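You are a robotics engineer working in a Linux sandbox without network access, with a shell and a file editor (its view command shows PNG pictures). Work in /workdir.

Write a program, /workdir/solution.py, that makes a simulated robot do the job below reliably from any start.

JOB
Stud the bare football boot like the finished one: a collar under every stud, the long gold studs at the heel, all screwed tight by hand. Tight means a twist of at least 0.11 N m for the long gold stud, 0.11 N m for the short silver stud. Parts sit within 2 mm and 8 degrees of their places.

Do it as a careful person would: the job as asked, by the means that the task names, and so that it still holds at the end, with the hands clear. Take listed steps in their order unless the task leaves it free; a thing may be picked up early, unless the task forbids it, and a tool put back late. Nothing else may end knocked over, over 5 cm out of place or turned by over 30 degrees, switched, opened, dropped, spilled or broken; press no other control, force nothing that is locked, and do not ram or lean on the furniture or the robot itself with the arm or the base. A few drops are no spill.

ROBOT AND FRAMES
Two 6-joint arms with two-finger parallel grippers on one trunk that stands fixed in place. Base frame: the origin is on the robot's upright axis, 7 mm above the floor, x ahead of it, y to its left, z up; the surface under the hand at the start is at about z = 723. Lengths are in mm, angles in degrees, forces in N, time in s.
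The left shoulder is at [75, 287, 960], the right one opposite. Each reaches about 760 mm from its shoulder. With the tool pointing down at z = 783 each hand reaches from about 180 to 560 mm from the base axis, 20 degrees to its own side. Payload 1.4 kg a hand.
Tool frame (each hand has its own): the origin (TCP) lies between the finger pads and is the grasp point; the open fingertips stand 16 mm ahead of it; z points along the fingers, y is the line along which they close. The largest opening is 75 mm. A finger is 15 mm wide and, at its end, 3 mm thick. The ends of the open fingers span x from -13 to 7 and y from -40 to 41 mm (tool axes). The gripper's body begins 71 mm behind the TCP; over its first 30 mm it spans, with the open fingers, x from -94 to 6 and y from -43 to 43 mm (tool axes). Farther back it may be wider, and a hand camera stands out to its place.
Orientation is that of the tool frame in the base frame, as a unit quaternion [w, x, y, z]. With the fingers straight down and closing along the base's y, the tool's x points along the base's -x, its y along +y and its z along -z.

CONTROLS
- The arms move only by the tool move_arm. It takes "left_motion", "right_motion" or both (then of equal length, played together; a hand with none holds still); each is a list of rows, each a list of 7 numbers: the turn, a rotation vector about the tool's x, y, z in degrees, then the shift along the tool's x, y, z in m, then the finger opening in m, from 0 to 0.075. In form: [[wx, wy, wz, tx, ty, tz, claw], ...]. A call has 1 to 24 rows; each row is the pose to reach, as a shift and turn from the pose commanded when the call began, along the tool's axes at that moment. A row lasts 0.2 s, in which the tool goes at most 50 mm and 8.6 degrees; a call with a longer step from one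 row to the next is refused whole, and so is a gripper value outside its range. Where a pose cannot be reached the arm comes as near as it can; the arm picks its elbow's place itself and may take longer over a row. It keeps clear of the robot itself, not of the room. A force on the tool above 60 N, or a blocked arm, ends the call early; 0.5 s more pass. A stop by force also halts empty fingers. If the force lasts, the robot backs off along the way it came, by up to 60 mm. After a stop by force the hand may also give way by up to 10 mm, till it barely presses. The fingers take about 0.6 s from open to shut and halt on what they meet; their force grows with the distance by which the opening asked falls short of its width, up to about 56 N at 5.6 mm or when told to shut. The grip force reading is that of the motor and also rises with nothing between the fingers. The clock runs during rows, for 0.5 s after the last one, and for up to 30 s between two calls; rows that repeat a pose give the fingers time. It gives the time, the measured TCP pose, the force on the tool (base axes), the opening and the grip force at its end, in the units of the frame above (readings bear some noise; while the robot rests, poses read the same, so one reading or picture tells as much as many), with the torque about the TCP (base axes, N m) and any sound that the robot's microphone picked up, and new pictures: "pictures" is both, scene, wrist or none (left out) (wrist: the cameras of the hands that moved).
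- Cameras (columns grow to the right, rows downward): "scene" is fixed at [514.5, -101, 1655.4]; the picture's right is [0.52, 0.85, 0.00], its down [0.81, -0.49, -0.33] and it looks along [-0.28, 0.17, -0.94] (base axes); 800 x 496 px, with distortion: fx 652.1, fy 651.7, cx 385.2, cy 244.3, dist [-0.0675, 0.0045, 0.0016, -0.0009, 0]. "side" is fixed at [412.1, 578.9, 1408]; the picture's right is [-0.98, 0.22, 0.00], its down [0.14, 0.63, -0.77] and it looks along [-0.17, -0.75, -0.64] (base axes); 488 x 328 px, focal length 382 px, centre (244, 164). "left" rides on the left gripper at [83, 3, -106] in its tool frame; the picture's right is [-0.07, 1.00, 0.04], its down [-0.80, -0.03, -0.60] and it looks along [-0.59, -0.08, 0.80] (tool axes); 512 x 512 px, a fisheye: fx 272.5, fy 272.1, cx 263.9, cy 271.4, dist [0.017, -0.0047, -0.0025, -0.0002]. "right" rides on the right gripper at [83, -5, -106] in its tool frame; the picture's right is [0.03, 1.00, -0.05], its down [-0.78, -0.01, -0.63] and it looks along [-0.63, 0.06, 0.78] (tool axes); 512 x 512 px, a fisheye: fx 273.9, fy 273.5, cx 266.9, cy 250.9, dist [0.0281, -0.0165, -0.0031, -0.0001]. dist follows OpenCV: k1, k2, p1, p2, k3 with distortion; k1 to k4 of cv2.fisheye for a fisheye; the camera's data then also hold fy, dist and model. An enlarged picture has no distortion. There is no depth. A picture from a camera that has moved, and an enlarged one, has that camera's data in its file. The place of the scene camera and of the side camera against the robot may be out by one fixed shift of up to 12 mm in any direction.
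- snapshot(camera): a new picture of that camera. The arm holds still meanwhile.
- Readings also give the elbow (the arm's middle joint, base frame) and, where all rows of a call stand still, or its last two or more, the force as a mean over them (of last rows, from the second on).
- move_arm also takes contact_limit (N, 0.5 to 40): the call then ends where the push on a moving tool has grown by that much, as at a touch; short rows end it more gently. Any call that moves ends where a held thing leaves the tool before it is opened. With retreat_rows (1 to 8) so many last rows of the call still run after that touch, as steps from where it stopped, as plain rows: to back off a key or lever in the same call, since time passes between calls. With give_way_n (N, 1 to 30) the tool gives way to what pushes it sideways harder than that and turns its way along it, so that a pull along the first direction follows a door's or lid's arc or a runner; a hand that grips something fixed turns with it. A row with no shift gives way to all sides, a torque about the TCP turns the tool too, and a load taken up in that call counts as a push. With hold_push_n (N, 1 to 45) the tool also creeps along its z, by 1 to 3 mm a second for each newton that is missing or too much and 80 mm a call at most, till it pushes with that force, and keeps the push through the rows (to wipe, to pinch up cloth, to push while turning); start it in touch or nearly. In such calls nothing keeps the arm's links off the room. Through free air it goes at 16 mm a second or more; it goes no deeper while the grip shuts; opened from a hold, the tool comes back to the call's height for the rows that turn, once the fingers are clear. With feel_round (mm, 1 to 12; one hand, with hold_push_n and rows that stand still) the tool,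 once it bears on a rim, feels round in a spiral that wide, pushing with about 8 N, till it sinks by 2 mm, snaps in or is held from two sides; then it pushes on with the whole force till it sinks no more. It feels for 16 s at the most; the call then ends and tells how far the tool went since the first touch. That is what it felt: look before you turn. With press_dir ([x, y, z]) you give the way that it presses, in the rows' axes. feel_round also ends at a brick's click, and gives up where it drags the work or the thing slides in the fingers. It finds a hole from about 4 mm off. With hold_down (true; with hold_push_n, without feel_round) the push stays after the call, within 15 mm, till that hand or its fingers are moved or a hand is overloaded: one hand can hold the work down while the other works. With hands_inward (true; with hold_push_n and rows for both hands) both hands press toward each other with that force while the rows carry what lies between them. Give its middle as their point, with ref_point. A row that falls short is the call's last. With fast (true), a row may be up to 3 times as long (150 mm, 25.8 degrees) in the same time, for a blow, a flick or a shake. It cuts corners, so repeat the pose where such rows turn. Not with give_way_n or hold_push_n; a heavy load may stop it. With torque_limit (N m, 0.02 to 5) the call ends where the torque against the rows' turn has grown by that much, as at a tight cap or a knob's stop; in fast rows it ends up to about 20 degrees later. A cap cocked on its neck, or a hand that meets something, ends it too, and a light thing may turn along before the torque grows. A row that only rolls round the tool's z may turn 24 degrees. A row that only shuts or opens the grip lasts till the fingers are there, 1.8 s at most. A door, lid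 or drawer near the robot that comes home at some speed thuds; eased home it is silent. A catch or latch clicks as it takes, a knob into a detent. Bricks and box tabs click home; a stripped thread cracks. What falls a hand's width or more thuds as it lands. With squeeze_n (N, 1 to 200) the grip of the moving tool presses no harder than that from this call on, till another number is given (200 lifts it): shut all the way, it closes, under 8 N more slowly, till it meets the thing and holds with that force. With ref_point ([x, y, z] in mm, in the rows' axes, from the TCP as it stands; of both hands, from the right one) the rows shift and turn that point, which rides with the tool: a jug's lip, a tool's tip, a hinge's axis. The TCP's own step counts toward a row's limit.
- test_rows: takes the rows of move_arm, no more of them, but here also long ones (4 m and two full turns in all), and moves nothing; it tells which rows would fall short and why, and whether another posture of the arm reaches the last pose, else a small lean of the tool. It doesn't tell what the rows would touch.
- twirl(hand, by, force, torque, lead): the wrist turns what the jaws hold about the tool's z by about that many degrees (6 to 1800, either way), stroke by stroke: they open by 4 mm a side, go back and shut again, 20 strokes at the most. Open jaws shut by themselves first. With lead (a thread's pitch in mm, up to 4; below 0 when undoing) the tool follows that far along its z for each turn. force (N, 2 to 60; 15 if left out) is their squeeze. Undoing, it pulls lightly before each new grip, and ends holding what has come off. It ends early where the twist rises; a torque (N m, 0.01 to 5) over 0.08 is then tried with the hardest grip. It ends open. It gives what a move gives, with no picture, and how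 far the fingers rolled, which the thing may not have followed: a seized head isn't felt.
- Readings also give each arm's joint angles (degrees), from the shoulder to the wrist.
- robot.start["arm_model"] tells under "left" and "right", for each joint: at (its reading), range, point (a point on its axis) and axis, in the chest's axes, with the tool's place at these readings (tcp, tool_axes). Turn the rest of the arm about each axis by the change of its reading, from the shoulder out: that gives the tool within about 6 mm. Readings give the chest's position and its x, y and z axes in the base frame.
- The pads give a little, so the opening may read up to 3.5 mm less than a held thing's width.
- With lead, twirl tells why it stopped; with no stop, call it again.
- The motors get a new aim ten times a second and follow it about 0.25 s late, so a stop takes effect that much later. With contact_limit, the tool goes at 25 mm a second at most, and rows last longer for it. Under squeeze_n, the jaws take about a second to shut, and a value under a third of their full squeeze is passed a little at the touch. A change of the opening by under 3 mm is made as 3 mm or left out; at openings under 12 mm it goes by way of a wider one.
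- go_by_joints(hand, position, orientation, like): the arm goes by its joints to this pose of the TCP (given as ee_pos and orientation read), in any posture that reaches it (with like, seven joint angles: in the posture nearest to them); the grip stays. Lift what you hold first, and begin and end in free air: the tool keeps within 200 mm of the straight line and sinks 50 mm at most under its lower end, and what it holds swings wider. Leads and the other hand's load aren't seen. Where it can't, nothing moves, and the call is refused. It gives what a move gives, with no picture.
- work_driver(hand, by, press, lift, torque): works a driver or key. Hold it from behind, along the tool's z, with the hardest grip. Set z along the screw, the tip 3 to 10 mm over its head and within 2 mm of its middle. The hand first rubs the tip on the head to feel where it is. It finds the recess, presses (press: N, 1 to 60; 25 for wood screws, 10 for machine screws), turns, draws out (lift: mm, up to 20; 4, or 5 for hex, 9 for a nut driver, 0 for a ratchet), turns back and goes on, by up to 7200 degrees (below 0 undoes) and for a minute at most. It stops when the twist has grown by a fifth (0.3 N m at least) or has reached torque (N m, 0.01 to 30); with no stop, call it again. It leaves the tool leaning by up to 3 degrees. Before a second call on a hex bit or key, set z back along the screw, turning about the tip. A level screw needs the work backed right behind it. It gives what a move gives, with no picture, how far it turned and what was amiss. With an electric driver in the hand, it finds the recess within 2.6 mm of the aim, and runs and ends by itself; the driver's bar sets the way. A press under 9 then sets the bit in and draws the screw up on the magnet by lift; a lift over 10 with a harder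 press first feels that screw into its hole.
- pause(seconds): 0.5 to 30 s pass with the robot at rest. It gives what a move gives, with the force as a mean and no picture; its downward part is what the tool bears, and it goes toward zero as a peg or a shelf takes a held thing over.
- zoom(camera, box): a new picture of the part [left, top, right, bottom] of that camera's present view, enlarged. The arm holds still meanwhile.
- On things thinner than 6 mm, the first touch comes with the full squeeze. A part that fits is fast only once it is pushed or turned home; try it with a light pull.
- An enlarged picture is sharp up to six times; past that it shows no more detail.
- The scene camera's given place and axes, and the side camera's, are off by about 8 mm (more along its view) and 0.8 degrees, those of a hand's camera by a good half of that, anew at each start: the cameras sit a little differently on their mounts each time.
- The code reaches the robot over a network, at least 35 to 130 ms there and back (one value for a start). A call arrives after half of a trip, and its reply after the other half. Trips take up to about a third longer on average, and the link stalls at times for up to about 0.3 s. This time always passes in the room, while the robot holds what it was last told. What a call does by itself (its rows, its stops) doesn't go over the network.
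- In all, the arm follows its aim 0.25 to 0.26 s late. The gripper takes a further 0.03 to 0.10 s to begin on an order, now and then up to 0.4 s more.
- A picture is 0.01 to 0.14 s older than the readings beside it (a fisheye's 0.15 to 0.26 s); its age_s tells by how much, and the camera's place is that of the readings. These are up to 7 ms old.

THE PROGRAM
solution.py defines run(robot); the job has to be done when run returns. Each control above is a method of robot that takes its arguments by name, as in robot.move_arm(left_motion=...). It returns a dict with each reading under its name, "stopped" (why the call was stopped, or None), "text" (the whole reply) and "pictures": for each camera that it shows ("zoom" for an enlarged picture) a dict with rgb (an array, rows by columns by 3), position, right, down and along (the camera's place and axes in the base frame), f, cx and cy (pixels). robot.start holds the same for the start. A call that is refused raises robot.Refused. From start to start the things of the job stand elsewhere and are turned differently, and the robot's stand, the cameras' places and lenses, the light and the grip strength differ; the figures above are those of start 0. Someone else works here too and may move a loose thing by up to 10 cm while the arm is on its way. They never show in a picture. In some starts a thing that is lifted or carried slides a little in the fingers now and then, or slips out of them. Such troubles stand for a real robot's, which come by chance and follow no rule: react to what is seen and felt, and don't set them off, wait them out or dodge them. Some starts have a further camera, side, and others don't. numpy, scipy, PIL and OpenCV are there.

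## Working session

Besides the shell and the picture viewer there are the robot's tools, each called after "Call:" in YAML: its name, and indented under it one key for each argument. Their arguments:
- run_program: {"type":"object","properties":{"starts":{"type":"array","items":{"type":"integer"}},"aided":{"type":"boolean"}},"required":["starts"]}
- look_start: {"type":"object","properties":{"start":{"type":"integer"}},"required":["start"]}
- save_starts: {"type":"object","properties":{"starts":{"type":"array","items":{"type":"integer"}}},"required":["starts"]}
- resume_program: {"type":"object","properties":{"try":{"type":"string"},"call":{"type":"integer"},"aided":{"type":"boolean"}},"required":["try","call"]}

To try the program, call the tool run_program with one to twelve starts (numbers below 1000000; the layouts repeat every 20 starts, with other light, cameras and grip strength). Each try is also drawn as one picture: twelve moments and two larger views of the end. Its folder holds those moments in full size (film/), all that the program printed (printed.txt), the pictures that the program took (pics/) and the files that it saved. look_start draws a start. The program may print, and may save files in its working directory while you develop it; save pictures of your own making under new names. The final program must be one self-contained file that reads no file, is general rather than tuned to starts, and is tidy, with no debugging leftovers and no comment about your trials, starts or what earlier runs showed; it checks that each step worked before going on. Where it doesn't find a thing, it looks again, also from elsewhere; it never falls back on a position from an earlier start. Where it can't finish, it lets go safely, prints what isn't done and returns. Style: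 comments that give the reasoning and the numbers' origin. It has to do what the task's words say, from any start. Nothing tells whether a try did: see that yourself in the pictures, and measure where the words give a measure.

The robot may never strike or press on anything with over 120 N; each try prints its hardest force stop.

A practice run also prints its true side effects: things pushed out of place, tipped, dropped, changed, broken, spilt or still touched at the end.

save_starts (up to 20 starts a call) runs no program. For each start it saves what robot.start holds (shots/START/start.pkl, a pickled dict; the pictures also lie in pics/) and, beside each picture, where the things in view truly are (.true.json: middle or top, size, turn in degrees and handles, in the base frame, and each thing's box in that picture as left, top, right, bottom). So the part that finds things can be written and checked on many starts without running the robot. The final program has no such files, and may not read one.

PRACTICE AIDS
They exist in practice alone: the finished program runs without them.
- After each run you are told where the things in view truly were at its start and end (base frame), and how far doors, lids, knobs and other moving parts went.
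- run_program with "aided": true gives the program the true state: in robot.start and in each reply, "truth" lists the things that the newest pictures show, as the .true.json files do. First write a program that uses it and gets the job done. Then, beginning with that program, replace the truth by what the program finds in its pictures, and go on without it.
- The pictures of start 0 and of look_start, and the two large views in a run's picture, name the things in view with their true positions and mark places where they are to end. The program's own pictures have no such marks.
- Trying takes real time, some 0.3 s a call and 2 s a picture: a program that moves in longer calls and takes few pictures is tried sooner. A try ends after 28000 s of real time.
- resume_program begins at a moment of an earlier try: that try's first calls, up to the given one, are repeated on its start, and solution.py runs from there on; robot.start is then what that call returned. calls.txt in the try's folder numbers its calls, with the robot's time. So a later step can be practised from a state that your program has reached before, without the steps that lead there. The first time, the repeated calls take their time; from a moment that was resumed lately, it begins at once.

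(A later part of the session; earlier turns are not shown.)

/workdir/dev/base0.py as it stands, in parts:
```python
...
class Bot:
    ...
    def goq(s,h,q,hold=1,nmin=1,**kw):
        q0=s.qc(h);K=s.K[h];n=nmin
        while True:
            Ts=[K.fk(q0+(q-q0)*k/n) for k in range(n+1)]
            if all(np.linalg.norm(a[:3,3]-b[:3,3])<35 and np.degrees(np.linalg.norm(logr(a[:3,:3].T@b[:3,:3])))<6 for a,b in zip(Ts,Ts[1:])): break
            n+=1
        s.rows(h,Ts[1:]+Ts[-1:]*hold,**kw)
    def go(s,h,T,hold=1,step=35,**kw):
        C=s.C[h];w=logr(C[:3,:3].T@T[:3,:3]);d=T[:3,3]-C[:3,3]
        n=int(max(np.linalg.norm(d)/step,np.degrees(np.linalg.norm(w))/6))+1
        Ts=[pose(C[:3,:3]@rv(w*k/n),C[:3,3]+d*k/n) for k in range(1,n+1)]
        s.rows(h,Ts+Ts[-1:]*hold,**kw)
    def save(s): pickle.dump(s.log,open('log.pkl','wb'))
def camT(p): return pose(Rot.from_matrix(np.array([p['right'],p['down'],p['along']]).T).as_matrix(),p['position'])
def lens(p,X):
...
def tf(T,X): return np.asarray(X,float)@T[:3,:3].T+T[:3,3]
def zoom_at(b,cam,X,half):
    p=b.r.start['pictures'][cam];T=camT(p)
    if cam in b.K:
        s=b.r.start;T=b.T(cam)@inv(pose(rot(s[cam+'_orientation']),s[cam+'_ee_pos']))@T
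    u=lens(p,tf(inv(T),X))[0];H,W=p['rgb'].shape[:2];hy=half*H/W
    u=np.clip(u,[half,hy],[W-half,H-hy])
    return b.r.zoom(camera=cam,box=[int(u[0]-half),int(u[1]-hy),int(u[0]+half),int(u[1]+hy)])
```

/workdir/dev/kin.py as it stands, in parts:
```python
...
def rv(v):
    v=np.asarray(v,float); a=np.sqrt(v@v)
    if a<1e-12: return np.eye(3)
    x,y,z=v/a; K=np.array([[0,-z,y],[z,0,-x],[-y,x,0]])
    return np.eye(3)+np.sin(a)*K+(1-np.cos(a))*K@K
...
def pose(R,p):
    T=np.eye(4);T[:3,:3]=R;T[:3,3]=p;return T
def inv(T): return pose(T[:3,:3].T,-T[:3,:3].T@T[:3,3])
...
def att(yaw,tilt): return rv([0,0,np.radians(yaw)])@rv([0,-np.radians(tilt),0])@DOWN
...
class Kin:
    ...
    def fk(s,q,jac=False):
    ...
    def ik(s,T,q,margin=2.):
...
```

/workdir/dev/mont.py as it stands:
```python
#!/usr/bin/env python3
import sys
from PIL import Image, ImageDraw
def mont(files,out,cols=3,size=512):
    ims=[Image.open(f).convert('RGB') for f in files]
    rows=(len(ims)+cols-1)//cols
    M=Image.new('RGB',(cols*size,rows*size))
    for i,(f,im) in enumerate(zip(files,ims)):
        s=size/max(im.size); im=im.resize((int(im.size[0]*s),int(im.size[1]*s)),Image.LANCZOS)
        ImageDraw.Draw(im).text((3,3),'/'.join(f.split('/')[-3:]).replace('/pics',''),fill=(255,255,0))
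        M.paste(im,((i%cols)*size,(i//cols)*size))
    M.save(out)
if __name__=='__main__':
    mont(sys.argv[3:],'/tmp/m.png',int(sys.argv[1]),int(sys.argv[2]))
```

Call:
run_program:
  starts: [0]
  aided: true

```text
start 0: the program ran to its end; ended at 28 s after 31 calls; force stops 0; side effects: none; picture: runs/005_start0/film.png
truly, at the start (base frame, mm): stud collar middle [343.0, 180.0, 742.0], turned -97.0 degrees; stud collar middle [336.0, 126.0, 742.0], turned -97.0 degrees; stud collar middle [329.0, 72.0, 742.0], turned -97.0 degrees; stud collar middle [397.0, 173.0, 742.0], turned -97.0 degrees; stud collar middle [390.0, 119.0, 742.0], turned -97.0 degrees; stud collar middle [383.0, 66.0, 742.0], turned -97.0 degrees; long gold stud middle [311.0, -54.0, 738.0], turned 3.0 degrees; long gold stud middle [288.0, -174.0, 738.0], turned -48.0 degrees; short silver stud middle [387.0, -4.0, 738.0], turned 84.0 degrees; short silver stud middle [300.0, -93.0, 738.0], turned -96.0 degrees; short silver stud middle [374.0, -149.0, 738.0], turned 73.0 degrees; short silver stud middle [386.0, -196.0, 738.0], turned 112.0 degrees; bare football boot middle [488.0, -111.0, 810.0], turned -97.0 degrees; boot work board middle [433.0, 44.0, 734.0], turned -97.0 degrees; finished football boot middle [527.0, 197.0, 821.0], turned -97.0 degrees
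truly, at the end (base frame, mm): stud collar middle [343.0, 180.0, 742.0], turned -97.0 degrees; stud collar middle [336.0, 126.0, 742.0], turned -97.0 degrees; stud collar middle [329.0, 72.0, 742.0], turned -97.0 degrees; stud collar middle [397.0, 173.0, 742.0], turned -97.0 degrees; stud collar middle [390.0, 119.0, 742.0], turned -97.0 degrees; stud collar middle [383.0, 66.0, 742.0], turned -97.0 degrees; long gold stud middle [311.0, -54.0, 738.0], turned 3.0 degrees; long gold stud middle [288.0, -174.0, 738.0], turned -48.0 degrees; short silver stud middle [387.0, -4.0, 738.0], turned 84.0 degrees; short silver stud middle [300.0, -93.0, 738.0], turned -96.0 degrees; short silver stud middle [374.0, -149.0, 738.0], turned 73.0 degrees; short silver stud middle [386.0, -196.0, 738.0], turned 112.0 degrees; bare football boot middle [488.0, -111.0, 810.0], turned -97.0 degrees; boot work board middle [433.0, 44.0, 734.0], turned -97.0 degrees; finished football boot middle [527.0, 197.0, 821.0], turned -97.0 degrees
right 30 20 [450, -60, 980] 0.0 [31.68 34.22 59.83 65.96 90.57  1.57]
right 30 30 [500, -17, 950] 0.0 [33.02 39.97 59.74 50.32 91.51  2.61]
right 30 45 [500, -17, 925] 0.0 [33.3  27.44 92.   15.6  92.34  2.34]
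right 30 60 [500, -17, 925] 0.0 [ 33.6   21.48 111.29 -12.72  93.11   1.8 ]
right 30 45 [500, -17, 960] 0.0 [33.3  25.81 86.29 22.95 92.34  2.34]
left -55 55 [430, 90, 1030] 0.0 [ 21.25   0.07 107.09  22.94  62.92 -20.97]
left -20 55 [480, 200, 1000] 0.0 [ 11.12  -1.27 116.42  10.18  82.73  -5.12]
left 0 58 [520, 290, 945] 0.0 [  1.68   7.37 122.82  -8.18  91.42   0.89]
left -20 58 [500, 150, 940] 0.0 [ 18.43   8.86 122.35  -9.2   88.67  -0.83]
left 0 30 [400, 300, 1030] 0.0 [ 0.   -2.53 98.01 54.52 90.    0.  ]
right 70 10 [440, -90, 980] 0.0 [ 30.16  40.4   48.74  83.15  83.61 -39.41]
right 110 -30 [480, -40, 950] 119.8 [ 44.61  65.54  19.2   81.49 117.   -62.4 ]
```

```bash
cd /workdir; ls runs/005*/pics/*.png | xargs -n1 basename | tr '\n' ' '; dev/mont.py 4 450 $(ls runs/005*/pics/*zoom.png | tail -11) runs/005*/pics/001_zoom.png
```

```text
000_left.png 000_right.png 000_scene.png 000_side.png 001_zoom.png 002_zoom.png 003_zoom.png 004_zoom.png 005_zoom.png 006_zoom.png 007_zoom.png 008_zoom.png 009_right.png 010_right.png 011_zoom.png 012_right.png 014_zoom.png 015_zoom.png 016_right.png 017_zoom.png 018_zoom.png 019_right.png 020_left.png 022_zoom.png 023_zoom.png 024_left.png 025_left.png 026_zoom.png 027_left.png 029_zoom.png 030_left.png 031_right.png 033_right.png 034_zoom.png 035_zoom.png 
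```

View /tmp/m.png

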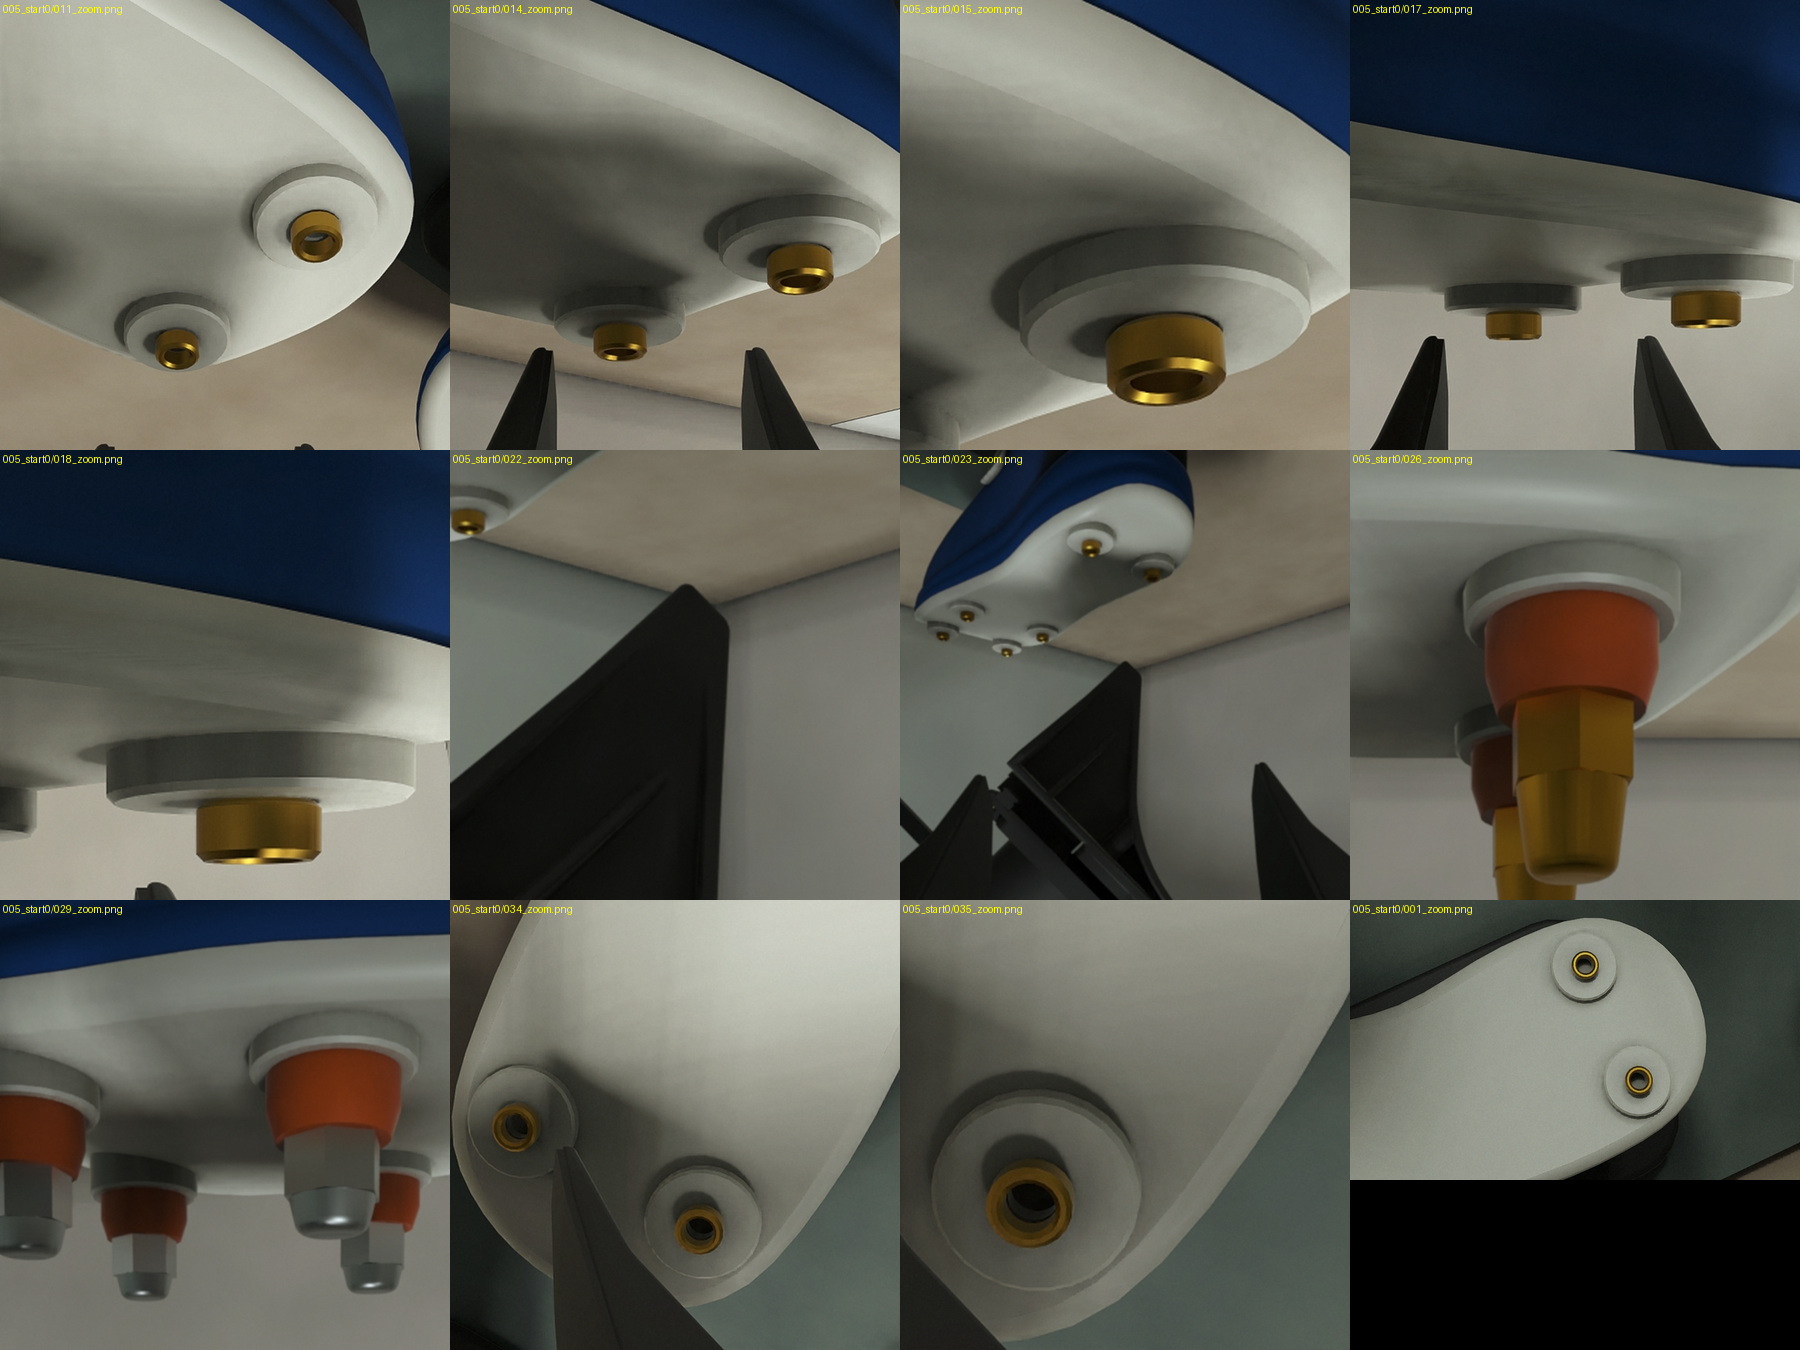

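```bash
cd /workdir && cat > dev/util.py <<'E'
import sys,json,pickle,glob,os; sys.path.insert(0,'/workdir/dev')
from kin import *
import cv2
from scipy.optimize import least_squares
exec(open('/workdir/dev/base0.py').read())
def truth(s):
    T={}
    for f in glob.glob(f'/workdir/shots/{s%20}/pics/*.true.json'):
        for t in json.load(open(f))['things']: T[(t['name'],tuple(t['centre']))]=t
    return list(T.values())
def board(s):
    T=truth(s);g=lambda n:[t for t in T if t['name'].startswith(n)]
    b=g('boot work')[0];d=np.array(g('finished')[0]['centre'])-g('bare')[0]['centre']
    yaw=np.arctan2(d[1],d[0])-np.pi/2; sc=b['size'][0]/620
    return pose(rv([0,0,yaw]),[*b['centre'][:2],g('bare')[0]['foot_top_z'][0]]),sc
def load(f):
    p=json.load(open(f[:-4]+'.json'));p={k:(np.array(v) if isinstance(v,list) else v) for k,v in p.items()}
    p['rgb']=cv2.imread(f)[:,:,::-1].copy();return p
E
cat > /tmp/d.py <<'E'
from util import *
for s in range(0,20,4):
    B,sc=board(s)
    print(s,round(sc,3),[ (t['name'][:6],np.round(tf(inv(B),t['centre'])/sc,1).tolist()) for t in truth(s) if 'stud' not in t['name'][-4:]])
for s in range(20):
    B,sc=board(s)
    print(s,round(sc,3),[ (t['name'][0],*np.round(tf(inv(B),t['centre'])/sc).astype(int).tolist(),t['tilt']) for t in truth(s) if 'stud' in t['name'][-4:]])
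# rough guess from start 7 picture
p=load('/workdir/shots/7/pics/000_scene.png');B,sc=board(7)
def back(p,B,sc,uv,z):
    r=least_squares(lambda x:lens(p,tf(inv(camT(p))@B,np.r_[x,z]*sc))[0]-uv,[0,0]);return r.x
for n,z,L in (('bush',153,[(255,112),(292,113),(250,145),(292,147),(251,230),(280,231)]),('rack',13,[(386,112),(386,137),(385,164),(384,191),(383,217),(382,245)]),('col',12,[(359,291),(394,292),(359,325),(393,326),(358,359),(392,360)]),('fin',154,[(240,330),(279,331),(235,366),(279,367)])):
    print(n,[np.round(back(p,B,sc,np.array(u),z)).tolist() for u in L])
E
PYTHONPATH=dev python3 /tmp/d.py
```

```text
Traceback (most recent call last):
  File "/tmp/d.py", line 1, in <module>
    from util import *
  File "/workdir/dev/util.py", line 3, in <module>
    import cv2
ModuleNotFoundError: No module named 'cv2'
```

```bash
cd /workdir && cat > dev/e4.py <<'E'
def run(robot):
    b=Bot(robot)
    T=robot.start['truth'];g=lambda n:[t for t in T if t['name'].startswith(n)]
    bo=g('boot work')[0];d=np.array(g('finished')[0]['centre'])-g('bare')[0]['centre']
    yaw=np.arctan2(d[1],d[0])-np.pi/2; sc=bo['size'][0]/620
    B=pose(rv([0,0,yaw]),[*bo['centre'][:2],g('bare')[0]['foot_top_z'][0]])
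    sg={'left':1,'right':-1}
    def park(h):
        q,e=b.K[h].ik(pose(att(40*sg[h],20),[260,470*sg[h],1040]),b.q(h)); b.goq(h,q)
    for h in sg:
        C=b.C[h].copy();C[2,3]=max(C[2,3],1010);C[:3,:3]=att(0,15);b.go(h,C);park(h)
    for X in ([73,-50,153],[73,-198,153],[73,255,160],[73,107,160],[-82,-100,13],[-82,-236,13],[-78,68,10]):
        zoom_at(b,'scene',tf(B,np.array(X)*sc),66)
    rng=np.random.default_rng(1)
    for h in sg:
        K=b.K[h];n=0
        while n<22:
            p=tf(B,[rng.uniform(-170,90),rng.uniform(-300,160),rng.uniform(235,300)])
            az=np.degrees(np.arctan2(p[1]-300*sg[h],p[0]-60))
            Tt=pose(att(az+rng.uniform(-70,70),rng.uniform(-15,50)),p)
            q,e=K.ik(Tt,b.q(h),5)
            if e>.1 or not -25<q[0]<65: continue
            if min(K.fk(b.q(h)+(q-b.q(h))*a)[2,3] for a in np.linspace(0,1,10))<B[2,3]+225: continue
            b.g[h]=[75,40,12][n%3]
            b.goq(h,q,hold=3,pictures='wrist');n+=1
            if n in(1,2,3): zoom_at(b,h,tf(b.T(h),[0,0,8]),[90,60,43][n-1])
        b.g[h]=20
        q,e=K.ik(pose(att(-20*sg[h],80)@rv([0,0,sg[h]*1.57]),[480,60*sg[h],1100]),b.q(h));b.goq(h,q,hold=3)
        zoom_at(b,'scene',tf(b.T(h),[-20,0,-110]),260)
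        zoom_at(b,'scene',tf(b.T(h),[-10,0,-15]),80)
        park(h)
    b.save()
E
cat dev/kin.py dev/base0.py dev/e4.py > solution.py
```

```text
(no output)
```

Call:
run_program:
  starts: [0,2,10,16]
  aided: true

```text
start 0: the program ran to its end; ended at 192 s after 73 calls; force stops 0; side effects: none; picture: runs/006_start0/film.png
truly, at the start (base frame, mm): stud collar middle [343.0, 180.0, 742.0], turned -97.0 degrees; stud collar middle [336.0, 126.0, 742.0], turned -97.0 degrees; stud collar middle [329.0, 72.0, 742.0], turned -97.0 degrees; stud collar middle [397.0, 173.0, 742.0], turned -97.0 degrees; stud collar middle [390.0, 119.0, 742.0], turned -97.0 degrees; stud collar middle [383.0, 66.0, 742.0], turned -97.0 degrees; long gold stud middle [311.0, -54.0, 738.0], turned 3.0 degrees; long gold stud middle [288.0, -174.0, 738.0], turned -48.0 degrees; short silver stud middle [387.0, -4.0, 738.0], turned 84.0 degrees; short silver stud middle [300.0, -93.0, 738.0], turned -96.0 degrees; short silver stud middle [374.0, -149.0, 738.0], turned 73.0 degrees; short silver stud middle [386.0, -196.0, 738.0], turned 112.0 degrees; bare football boot middle [488.0, -111.0, 810.0], turned -97.0 degrees; boot work board middle [433.0, 44.0, 734.0], turned -97.0 degrees; finished football boot middle [527.0, 197.0, 821.0], turned -97.0 degrees
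truly, at the end (base frame, mm): stud collar middle [343.0, 180.0, 742.0], turned -97.0 degrees; stud collar middle [336.0, 126.0, 742.0], turned -97.0 degrees; stud collar middle [329.0, 72.0, 742.0], turned -97.0 degrees; stud collar middle [397.0, 173.0, 742.0], turned -97.0 degrees; stud collar middle [390.0, 119.0, 742.0], turned -97.0 degrees; stud collar middle [383.0, 66.0, 742.0], turned -97.0 degrees; long gold stud middle [311.0, -54.0, 738.0], turned 3.0 degrees; long gold stud middle [288.0, -174.0, 738.0], turned -48.0 degrees; short silver stud middle [387.0, -4.0, 738.0], turned 84.0 degrees; short silver stud middle [300.0, -93.0, 738.0], turned -96.0 degrees; short silver stud middle [374.0, -149.0, 738.0], turned 73.0 degrees; short silver stud middle [386.0, -196.0, 738.0], turned 112.0 degrees; finished football boot middle [527.0, 197.0, 821.0], turned -97.0 degrees

start 2: the program ran to its end; ended at 199 s after 73 calls; force stops 0; side effects: none; picture: runs/006_start2/film.png
truly, at the start (base frame, mm): stud collar middle [321.0, 116.0, 746.0], turned -101.0 degrees; stud collar middle [310.0, 63.0, 746.0], turned -101.0 degrees; stud collar middle [299.0, 11.0, 746.0], turned -101.0 degrees; stud collar middle [373.0, 105.0, 746.0], turned -101.0 degrees; stud collar middle [363.0, 53.0, 746.0], turned -101.0 degrees; stud collar middle [352.0, 0.0, 746.0], turned -101.0 degrees; long gold stud middle [261.0, -97.0, 741.0], turned 56.0 degrees; long gold stud middle [340.0, -226.0, 741.0], turned -31.0 degrees; short silver stud middle [278.0, -26.0, 741.0], turned -114.0 degrees; short silver stud middle [289.0, -153.0, 750.0], turned -101.0 degrees; short silver stud middle [226.0, -218.0, 741.0], turned 53.0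 degrees; short silver stud middle [226.0, -269.0, 741.0], turned -100.0 degrees; bare football boot middle [443.0, -182.0, 813.0], turned -101.0 degrees; finished football boot middle [503.0, 119.0, 824.0], turned -101.0 degrees; boot work board middle [400.0, -24.0, 737.0], turned -101.0 degrees
truly, at the end (base frame, mm): stud collar middle [321.0, 116.0, 746.0], turned -101.0 degrees; stud collar middle [310.0, 63.0, 746.0], turned -101.0 degrees; stud collar middle [299.0, 11.0, 746.0], turned -101.0 degrees; stud collar middle [373.0, 105.0, 746.0], turned -101.0 degrees; stud collar middle [363.0, 53.0, 746.0], turned -101.0 degrees; stud collar middle [352.0, 0.0, 746.0], turned -101.0 degrees; long gold stud middle [261.0, -97.0, 741.0], turned 56.0 degrees; long gold stud middle [340.0, -226.0, 741.0], turned -31.0 degrees; short silver stud middle [278.0, -26.0, 741.0], turned -114.0 degrees; short silver stud middle [289.0, -153.0, 750.0], turned -101.0 degrees; short silver stud middle [226.0, -218.0, 741.0], turned 53.0 degrees; short silver stud middle [226.0, -269.0, 741.0], turned -100.0 degrees; bare football boot middle [443.0, -182.0, 813.0], turned -101.0 degrees

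start 10: the program ran to its end; ended at 184 s after 75 calls; force stops 0; side effects: none; picture: runs/006_start10/film.png
truly, at the start (base frame, mm): stud collar middle [347.0, 123.0, 756.0], turned -78.0 degrees; stud collar middle [357.0, 73.0, 756.0], turned -78.0 degrees; stud collar middle [368.0, 23.0, 756.0], turned -78.0 degrees; stud collar middle [397.0, 134.0, 756.0], turned -78.0 degrees; stud collar middle [408.0, 83.0, 756.0], turned -78.0 degrees; stud collar middle [418.0, 33.0, 756.0], turned -78.0 degrees; long gold stud middle [412.0, -84.0, 762.0], turned 156.0 degrees; long gold stud middle [398.0, -256.0, 752.0], turned 8.0 degrees; short silver stud middle [443.0, -77.0, 752.0], turned -125.0 degrees; short silver stud middle [372.0, -158.0, 752.0], turned -157.0 degrees; short silver stud middle [429.0, -168.0, 760.0], turned -78.0 degrees; short silver stud middle [564.0, -298.0, 743.0], turned -96.0 degrees; finished football boot middle [507.0, 195.0, 831.0], turned -78.0 degrees; bare football boot middle [567.0, -94.0, 821.0], turned -78.0 degrees; boot work board middle [470.0, 29.0, 748.0], turned -78.0 degrees
truly, at the end (base frame, mm): stud collar middle [347.0, 123.0, 756.0], turned -78.0 degrees; stud collar middle [357.0, 73.0, 756.0], turned -78.0 degrees; stud collar middle [368.0, 23.0, 756.0], turned -78.0 degrees; stud collar middle [397.0, 134.0, 756.0], turned -78.0 degrees; stud collar middle [408.0, 83.0, 756.0], turned -78.0 degrees; stud collar middle [418.0, 33.0, 756.0], turned -78.0 degrees; long gold stud middle [412.0, -84.0, 762.0], turned 156.0 degrees; long gold stud middle [398.0, -256.0, 752.0], turned 8.0 degrees; short silver stud middle [443.0, -77.0, 752.0], turned -125.0 degrees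; short silver stud middle [372.0, -158.0, 752.0], turned -157.0 degrees; short silver stud middle [429.0, -168.0, 760.0], turned -78.0 degrees; short silver stud middle [564.0, -298.0, 743.0], turned -96.0 degrees; finished football boot middle [507.0, 195.0, 831.0], turned -78.0 degrees

start 16: the program ran to its end; ended at 189 s after 72 calls; force stops 0; side effects: none; picture: runs/006_start16/film.png
truly, at the start (base frame, mm): stud collar middle [312.0, 250.0, 749.0], turned -84.0 degrees; stud collar middle [318.0, 196.0, 749.0], turned -84.0 degrees; stud collar middle [324.0, 143.0, 749.0], turned -84.0 degrees; stud collar middle [366.0, 256.0, 749.0], turned -84.0 degrees; stud collar middle [372.0, 202.0, 749.0], turned -84.0 degrees; stud collar middle [377.0, 149.0, 749.0], turned -84.0 degrees; long gold stud middle [402.0, 14.0, 745.0], turned 79.0 degrees; long gold stud middle [340.0, -52.0, 745.0], turned -150.0 degrees; short silver stud middle [299.0, 103.0, 745.0], turned -3.0 degrees; short silver stud middle [324.0, -12.0, 745.0], turned 37.0 degrees; short silver stud middle [409.0, -43.0, 745.0], turned 101.0 degrees; short silver stud middle [412.0, -156.0, 745.0], turned -30.0 degrees; finished football boot middle [486.0, 308.0, 828.0], turned -84.0 degrees; bare football boot middle [520.0, 2.0, 817.0], turned -84.0 degrees; boot work board middle [431.0, 140.0, 741.0], turned -84.0 degrees
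truly, at the end (base frame, mm): stud collar middle [312.0, 250.0, 749.0], turned -84.0 degrees; stud collar middle [318.0, 196.0, 749.0], turned -84.0 degrees; stud collar middle [324.0, 143.0, 749.0], turned -84.0 degrees; stud collar middle [366.0, 256.0, 749.0], turned -84.0 degrees; stud collar middle [372.0, 202.0, 749.0], turned -84.0 degrees; stud collar middle [377.0, 149.0, 749.0], turned -84.0 degrees; long gold stud middle [402.0, 14.0, 745.0], turned 79.0 degrees; long gold stud middle [340.0, -52.0, 745.0], turned -150.0 degrees; short silver stud middle [299.0, 103.0, 745.0], turned -3.0 degrees; short silver stud middle [324.0, -12.0, 745.0], turned 37.0 degrees; short silver stud middle [409.0, -43.0, 745.0], turned 101.0 degrees; short silver stud middle [412.0, -156.0, 745.0], turned -30.0 degrees; finished football boot middle [486.0, 308.0, 828.0], turned -84.0 degrees
ne ['the right forearm leant on something, up to 7 N', 'hardest press of base, trunk or arm so far: 45 N']
   ! None ['the right forearm leant on something, up to 8 N', 'hardest press of base, trunk or arm so far: 45 N']
   ! None ['the right forearm leant on something, up to 7 N', 'hardest press of base, trunk or arm so far: 45 N']
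   ! None ['the right forearm leant on something, up to 7 N', 'hardest press of base, trunk or arm so far: 45 N']
   ! None ['the right forearm leant on something, up to 8 N', 'hardest press of base, trunk or arm so far: 45 N']
   ! None ['the right forearm leant on something, up to 7 N', 'hardest press of base, trunk or arm so far: 45 N']
   ! None ['the right forearm leant on something, up to 7 N', 'hardest press of base, trunk or arm so far: 45 N']
   ! None ['hardest press of base, trunk or arm so far: 45 N']
   ! None ['hardest press of base, trunk or arm so far: 45 N']
   ! None ['hardest press of base, trunk or arm so far: 45 N']
   ! None ['hardest press of base, trunk or arm so far: 45 N']
   ! None ['hardest press of base, trunk or arm so far: 45 N']
   ! None ['hardest press of base, trunk or arm so far: 45 N']
   ! None ['hardest press of base, trunk or arm so far: 45 N']
   ! None ['hardest press of base, trunk or arm so far: 45 N']
   ! None ['hardest press of base, trunk or arm so far: 45 N']
   ! None ['hardest press of base, trunk or arm so far: 45 N']
   ! None ['hardest press of base, trunk or arm so far: 45 N']
   ! None ['hardest press of base, trunk or arm so far: 45 N']
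   ! None ['hardest press of base, trunk or arm so far: 45 N']
   ! None ['hardest press of base, trunk or arm so far: 45 N']
   ! None ['hardest press of base, trunk or arm so far: 45 N']
   ! None ['hardest press of base, trunk or arm so far: 45 N']
   ! None ['hardest press of base, trunk or arm so far: 45 N']
   ! None ['right hand out of reach, approached as far as the arm can: row 12 (row 12: the arm would meet the other arm; short by 5.0 mm and 1.0 degrees)', 'hardest press of base, trunk or arm so far: 45 N']
   ! None ['hardest press of base, trunk or arm so far: 45 N']
   ! None ['hardest press of base, trunk or arm so far: 45 N']
   ! None ['hardest press of base, trunk or arm so far: 45 N']
   ! None ['hardest press of base, trunk or arm so far: 45 N']
   ! None ['hardest press of base, trunk or arm so far: 45 N']
   ! None ['the right forearm leant on something, up to 10 N', 'hardest press of base, trunk or arm so far: 45 N']
```

```bash
cd /workdir; ls runs; ls runs/*start2/pics/*.png | xargs -n1 basename | tr '\n' ' '; dev/mont.py 2 800 $(ls runs/*start2/pics/*zoom.png | tail -2) $(ls runs/*start16/pics/*zoom.png | tail -2)
```

```text
002_start0
003_start0
004_start0
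005_start0
006_start0
006_start10
006_start16
006_start2
000_left.png 000_right.png 000_scene.png 000_side.png 006_zoom.png 007_zoom.png 008_zoom.png 009_zoom.png 010_zoom.png 011_zoom.png 012_zoom.png 013_left.png 015_zoom.png 016_left.png 018_left.png 019_zoom.png 020_left.png 021_zoom.png 022_left.png 024_left.png 026_left.png 027_left.png 029_left.png 030_left.png 032_left.png 033_left.png 035_left.png 037_left.png 039_left.png 041_left.png 042_left.png 043_left.png 045_left.png 047_left.png 048_left.png 050_left.png 051_left.png 053_left.png 056_zoom.png 057_zoom.png 061_right.png 063_zoom.png 064_right.png 065_zoom.png 066_right.png 068_zoom.png 069_right.png 070_right.png 072_right.png 073_right.png 074_right.png 076_right.png 077_right.png 079_right.png 080_right.png 082_right.png 083_right.png 084_right.png 086_right.png 087_right.png 088_right.png 090_right.png 091_right.png 092_right.png 094_right.png 096_zoom.png 097_zoom.png 
```

View /tmp/m.png

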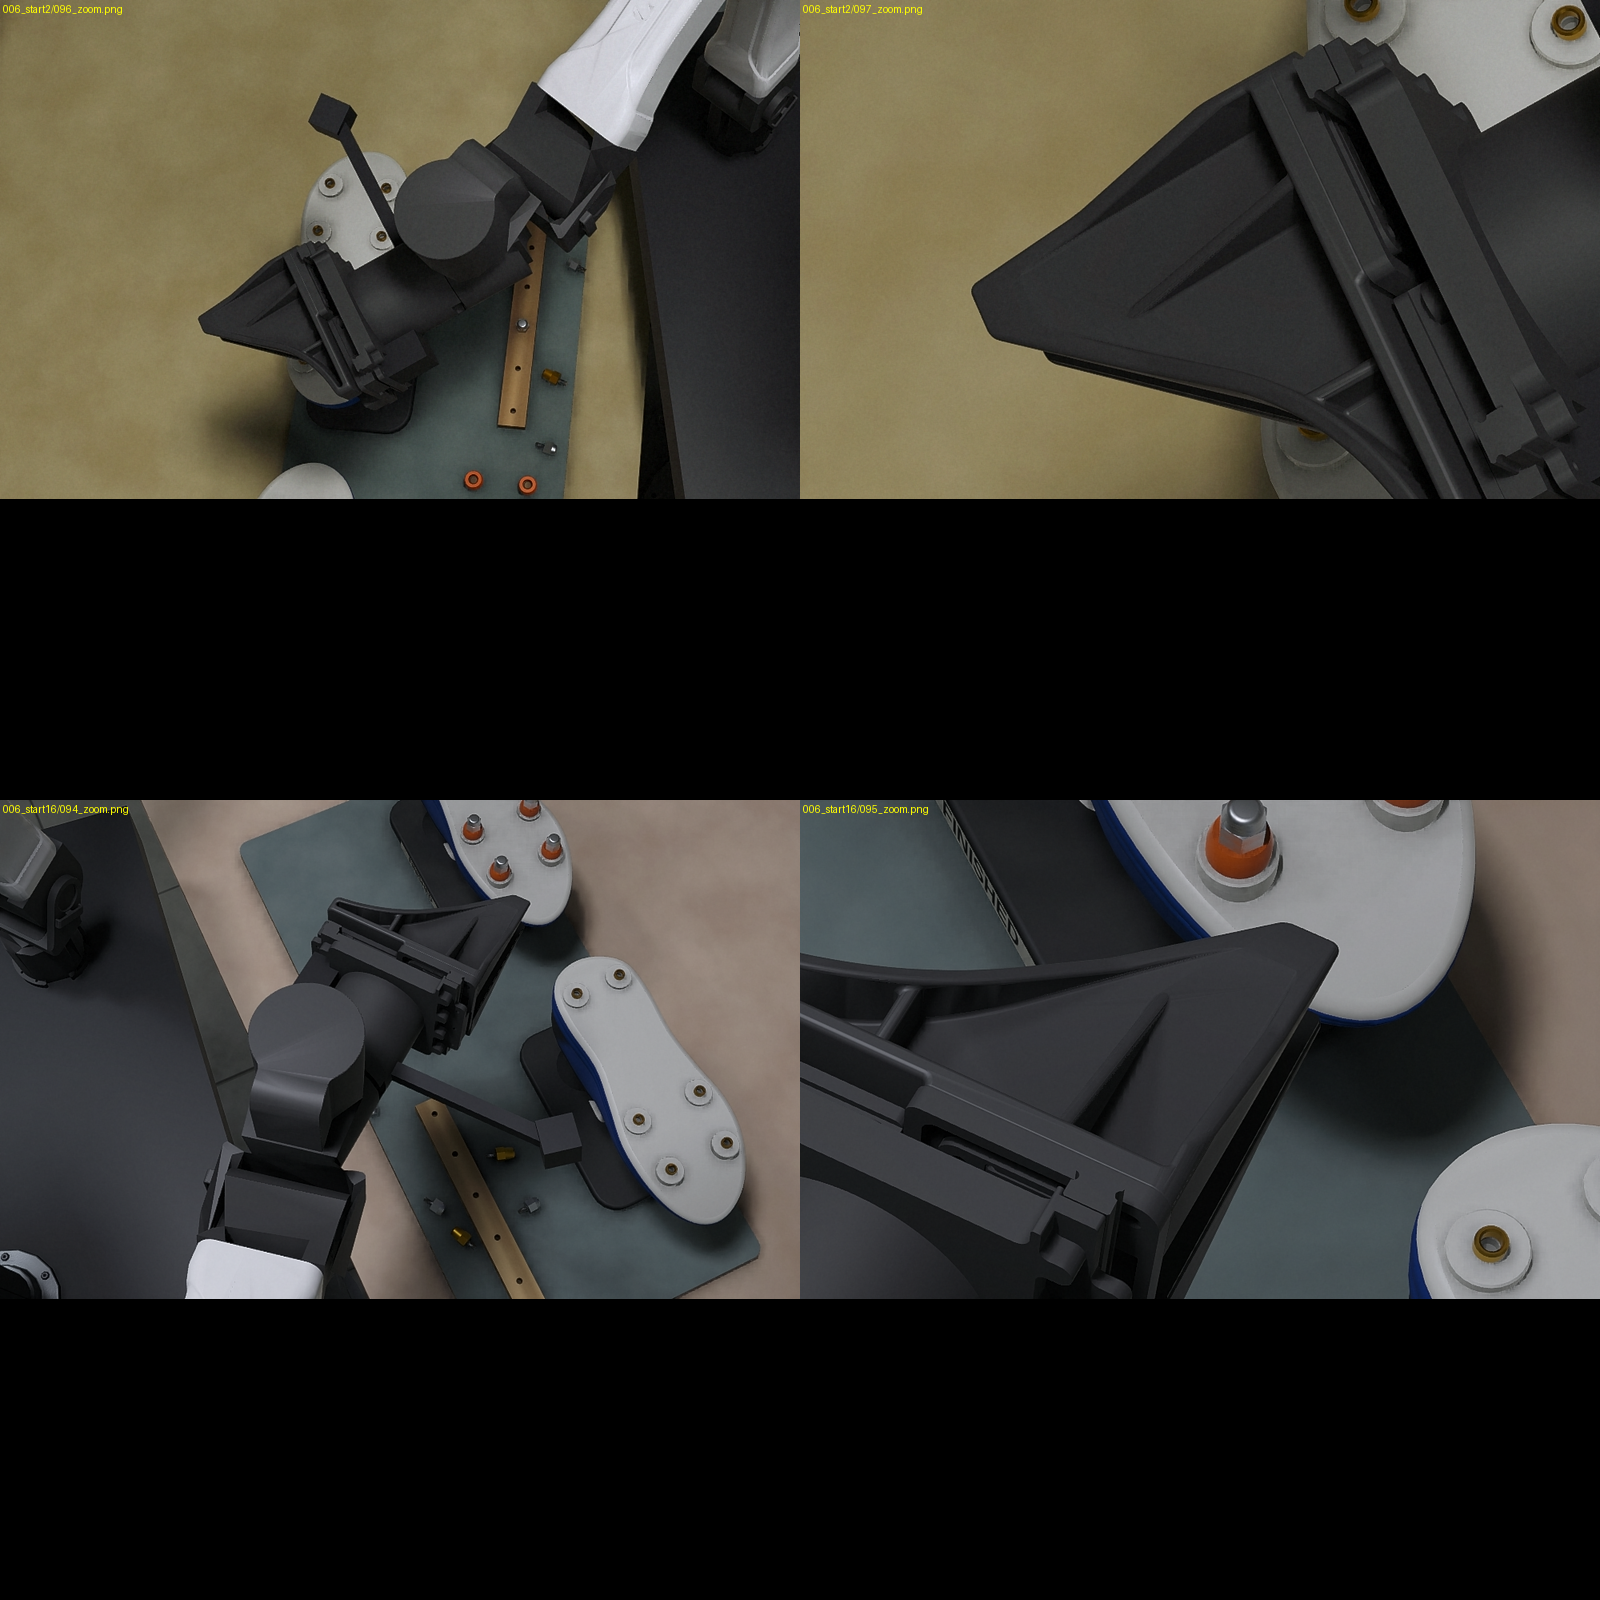

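```bash
cd /workdir; grep -c leant runs/006*/printed.txt; cat > /tmp/e.py <<'E'
from util import *
for s in (10,16):
  for l in pickle.load(open(f'runs/006_start{s}/log.pkl','rb'))[:5]:
    print(s,l['h'],l['st']['right_ee_pos'],l['st']['right_elbow'],'leant' in l['st']['text'], np.round(tf(inv(board(s)[0]),l['st']['right_elbow'])))
# top views in board frame
ims=[]
for s in range(20):
    B,sc=board(s);p=load(f'shots/{s}/pics/000_scene.png')
    X,Y=np.meshgrid(np.arange(550,-550,-3.),np.arange(550,-800,-3.),indexing='ij')
    P=np.c_[X.ravel(),Y.ravel(),np.full(X.size,-9.)]
    uv=lens(p,tf(inv(camT(p))@B,P)).astype(np.float32).reshape(*X.shape,2)
    im=cv2.remap(p['rgb'],uv[...,0],uv[...,1],cv2.INTER_LINEAR)
    for y in (300,-300):
        c=tf(inv(B),[60,y,0]);cv2.circle(im,(int((550-c[1])/3),int((550-c[0])/3)),5,(255,0,0),-1)
    for y in (-500,-600): cv2.line(im,(int((550-y)/3),0),(int((550-y)/3),400),(0,255,255))
    cv2.line(im,(0,250),(450,250),(0,255,255))
    cv2.putText(im,str(s),(5,20),0,.7,(255,255,0),2);ims.append(im)
cv2.imwrite('/tmp/m.png',np.vstack([np.hstack(ims[i:i+4]) for i in range(0,20,4)])[:,:,::-1])
E
dev/py /tmp/e.py
```

```text
runs/006_start0/printed.txt:0
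runs/006_start10/printed.txt:0
runs/006_start16/printed.txt:29
runs/006_start2/printed.txt:0
10 left [397.0, -305.5, 884.3] [197.9, -300.9, 1195.9] False [-333. -268.  450.]
10 left [397.0, -305.5, 884.3] [197.9, -300.9, 1195.9] False [-333. -268.  450.]
10 right [396.2, -305.6, 1001.9] [130.0, -300.9, 1218.9] False [-400. -254.  473.]
10 right [262.8, -474.3, 1042.3] [43.9, -286.0, 1221.0] False [-481. -222.  475.]
10 left [262.8, -474.3, 1042.3] [43.9, -286.0, 1221.0] False [-481. -222.  475.]
16 left [396.2, -296.8, 883.7] [198.2, -299.0, 1196.1] False [-280. -411.  457.]
16 left [396.2, -296.8, 883.7] [198.2, -299.0, 1196.1] False [-280. -411.  457.]
16 right [396.1, -296.6, 1000.8] [130.1, -299.1, 1218.9] False [-348. -403.  480.]
16 right [335.1, -392.3, 1033.2] [55.1, -297.8, 1223.1] True [-422. -394.  484.]
16 left [335.4, -391.2, 1033.0] [55.9, -298.1, 1222.9] True [-421. -394.  484.]
```

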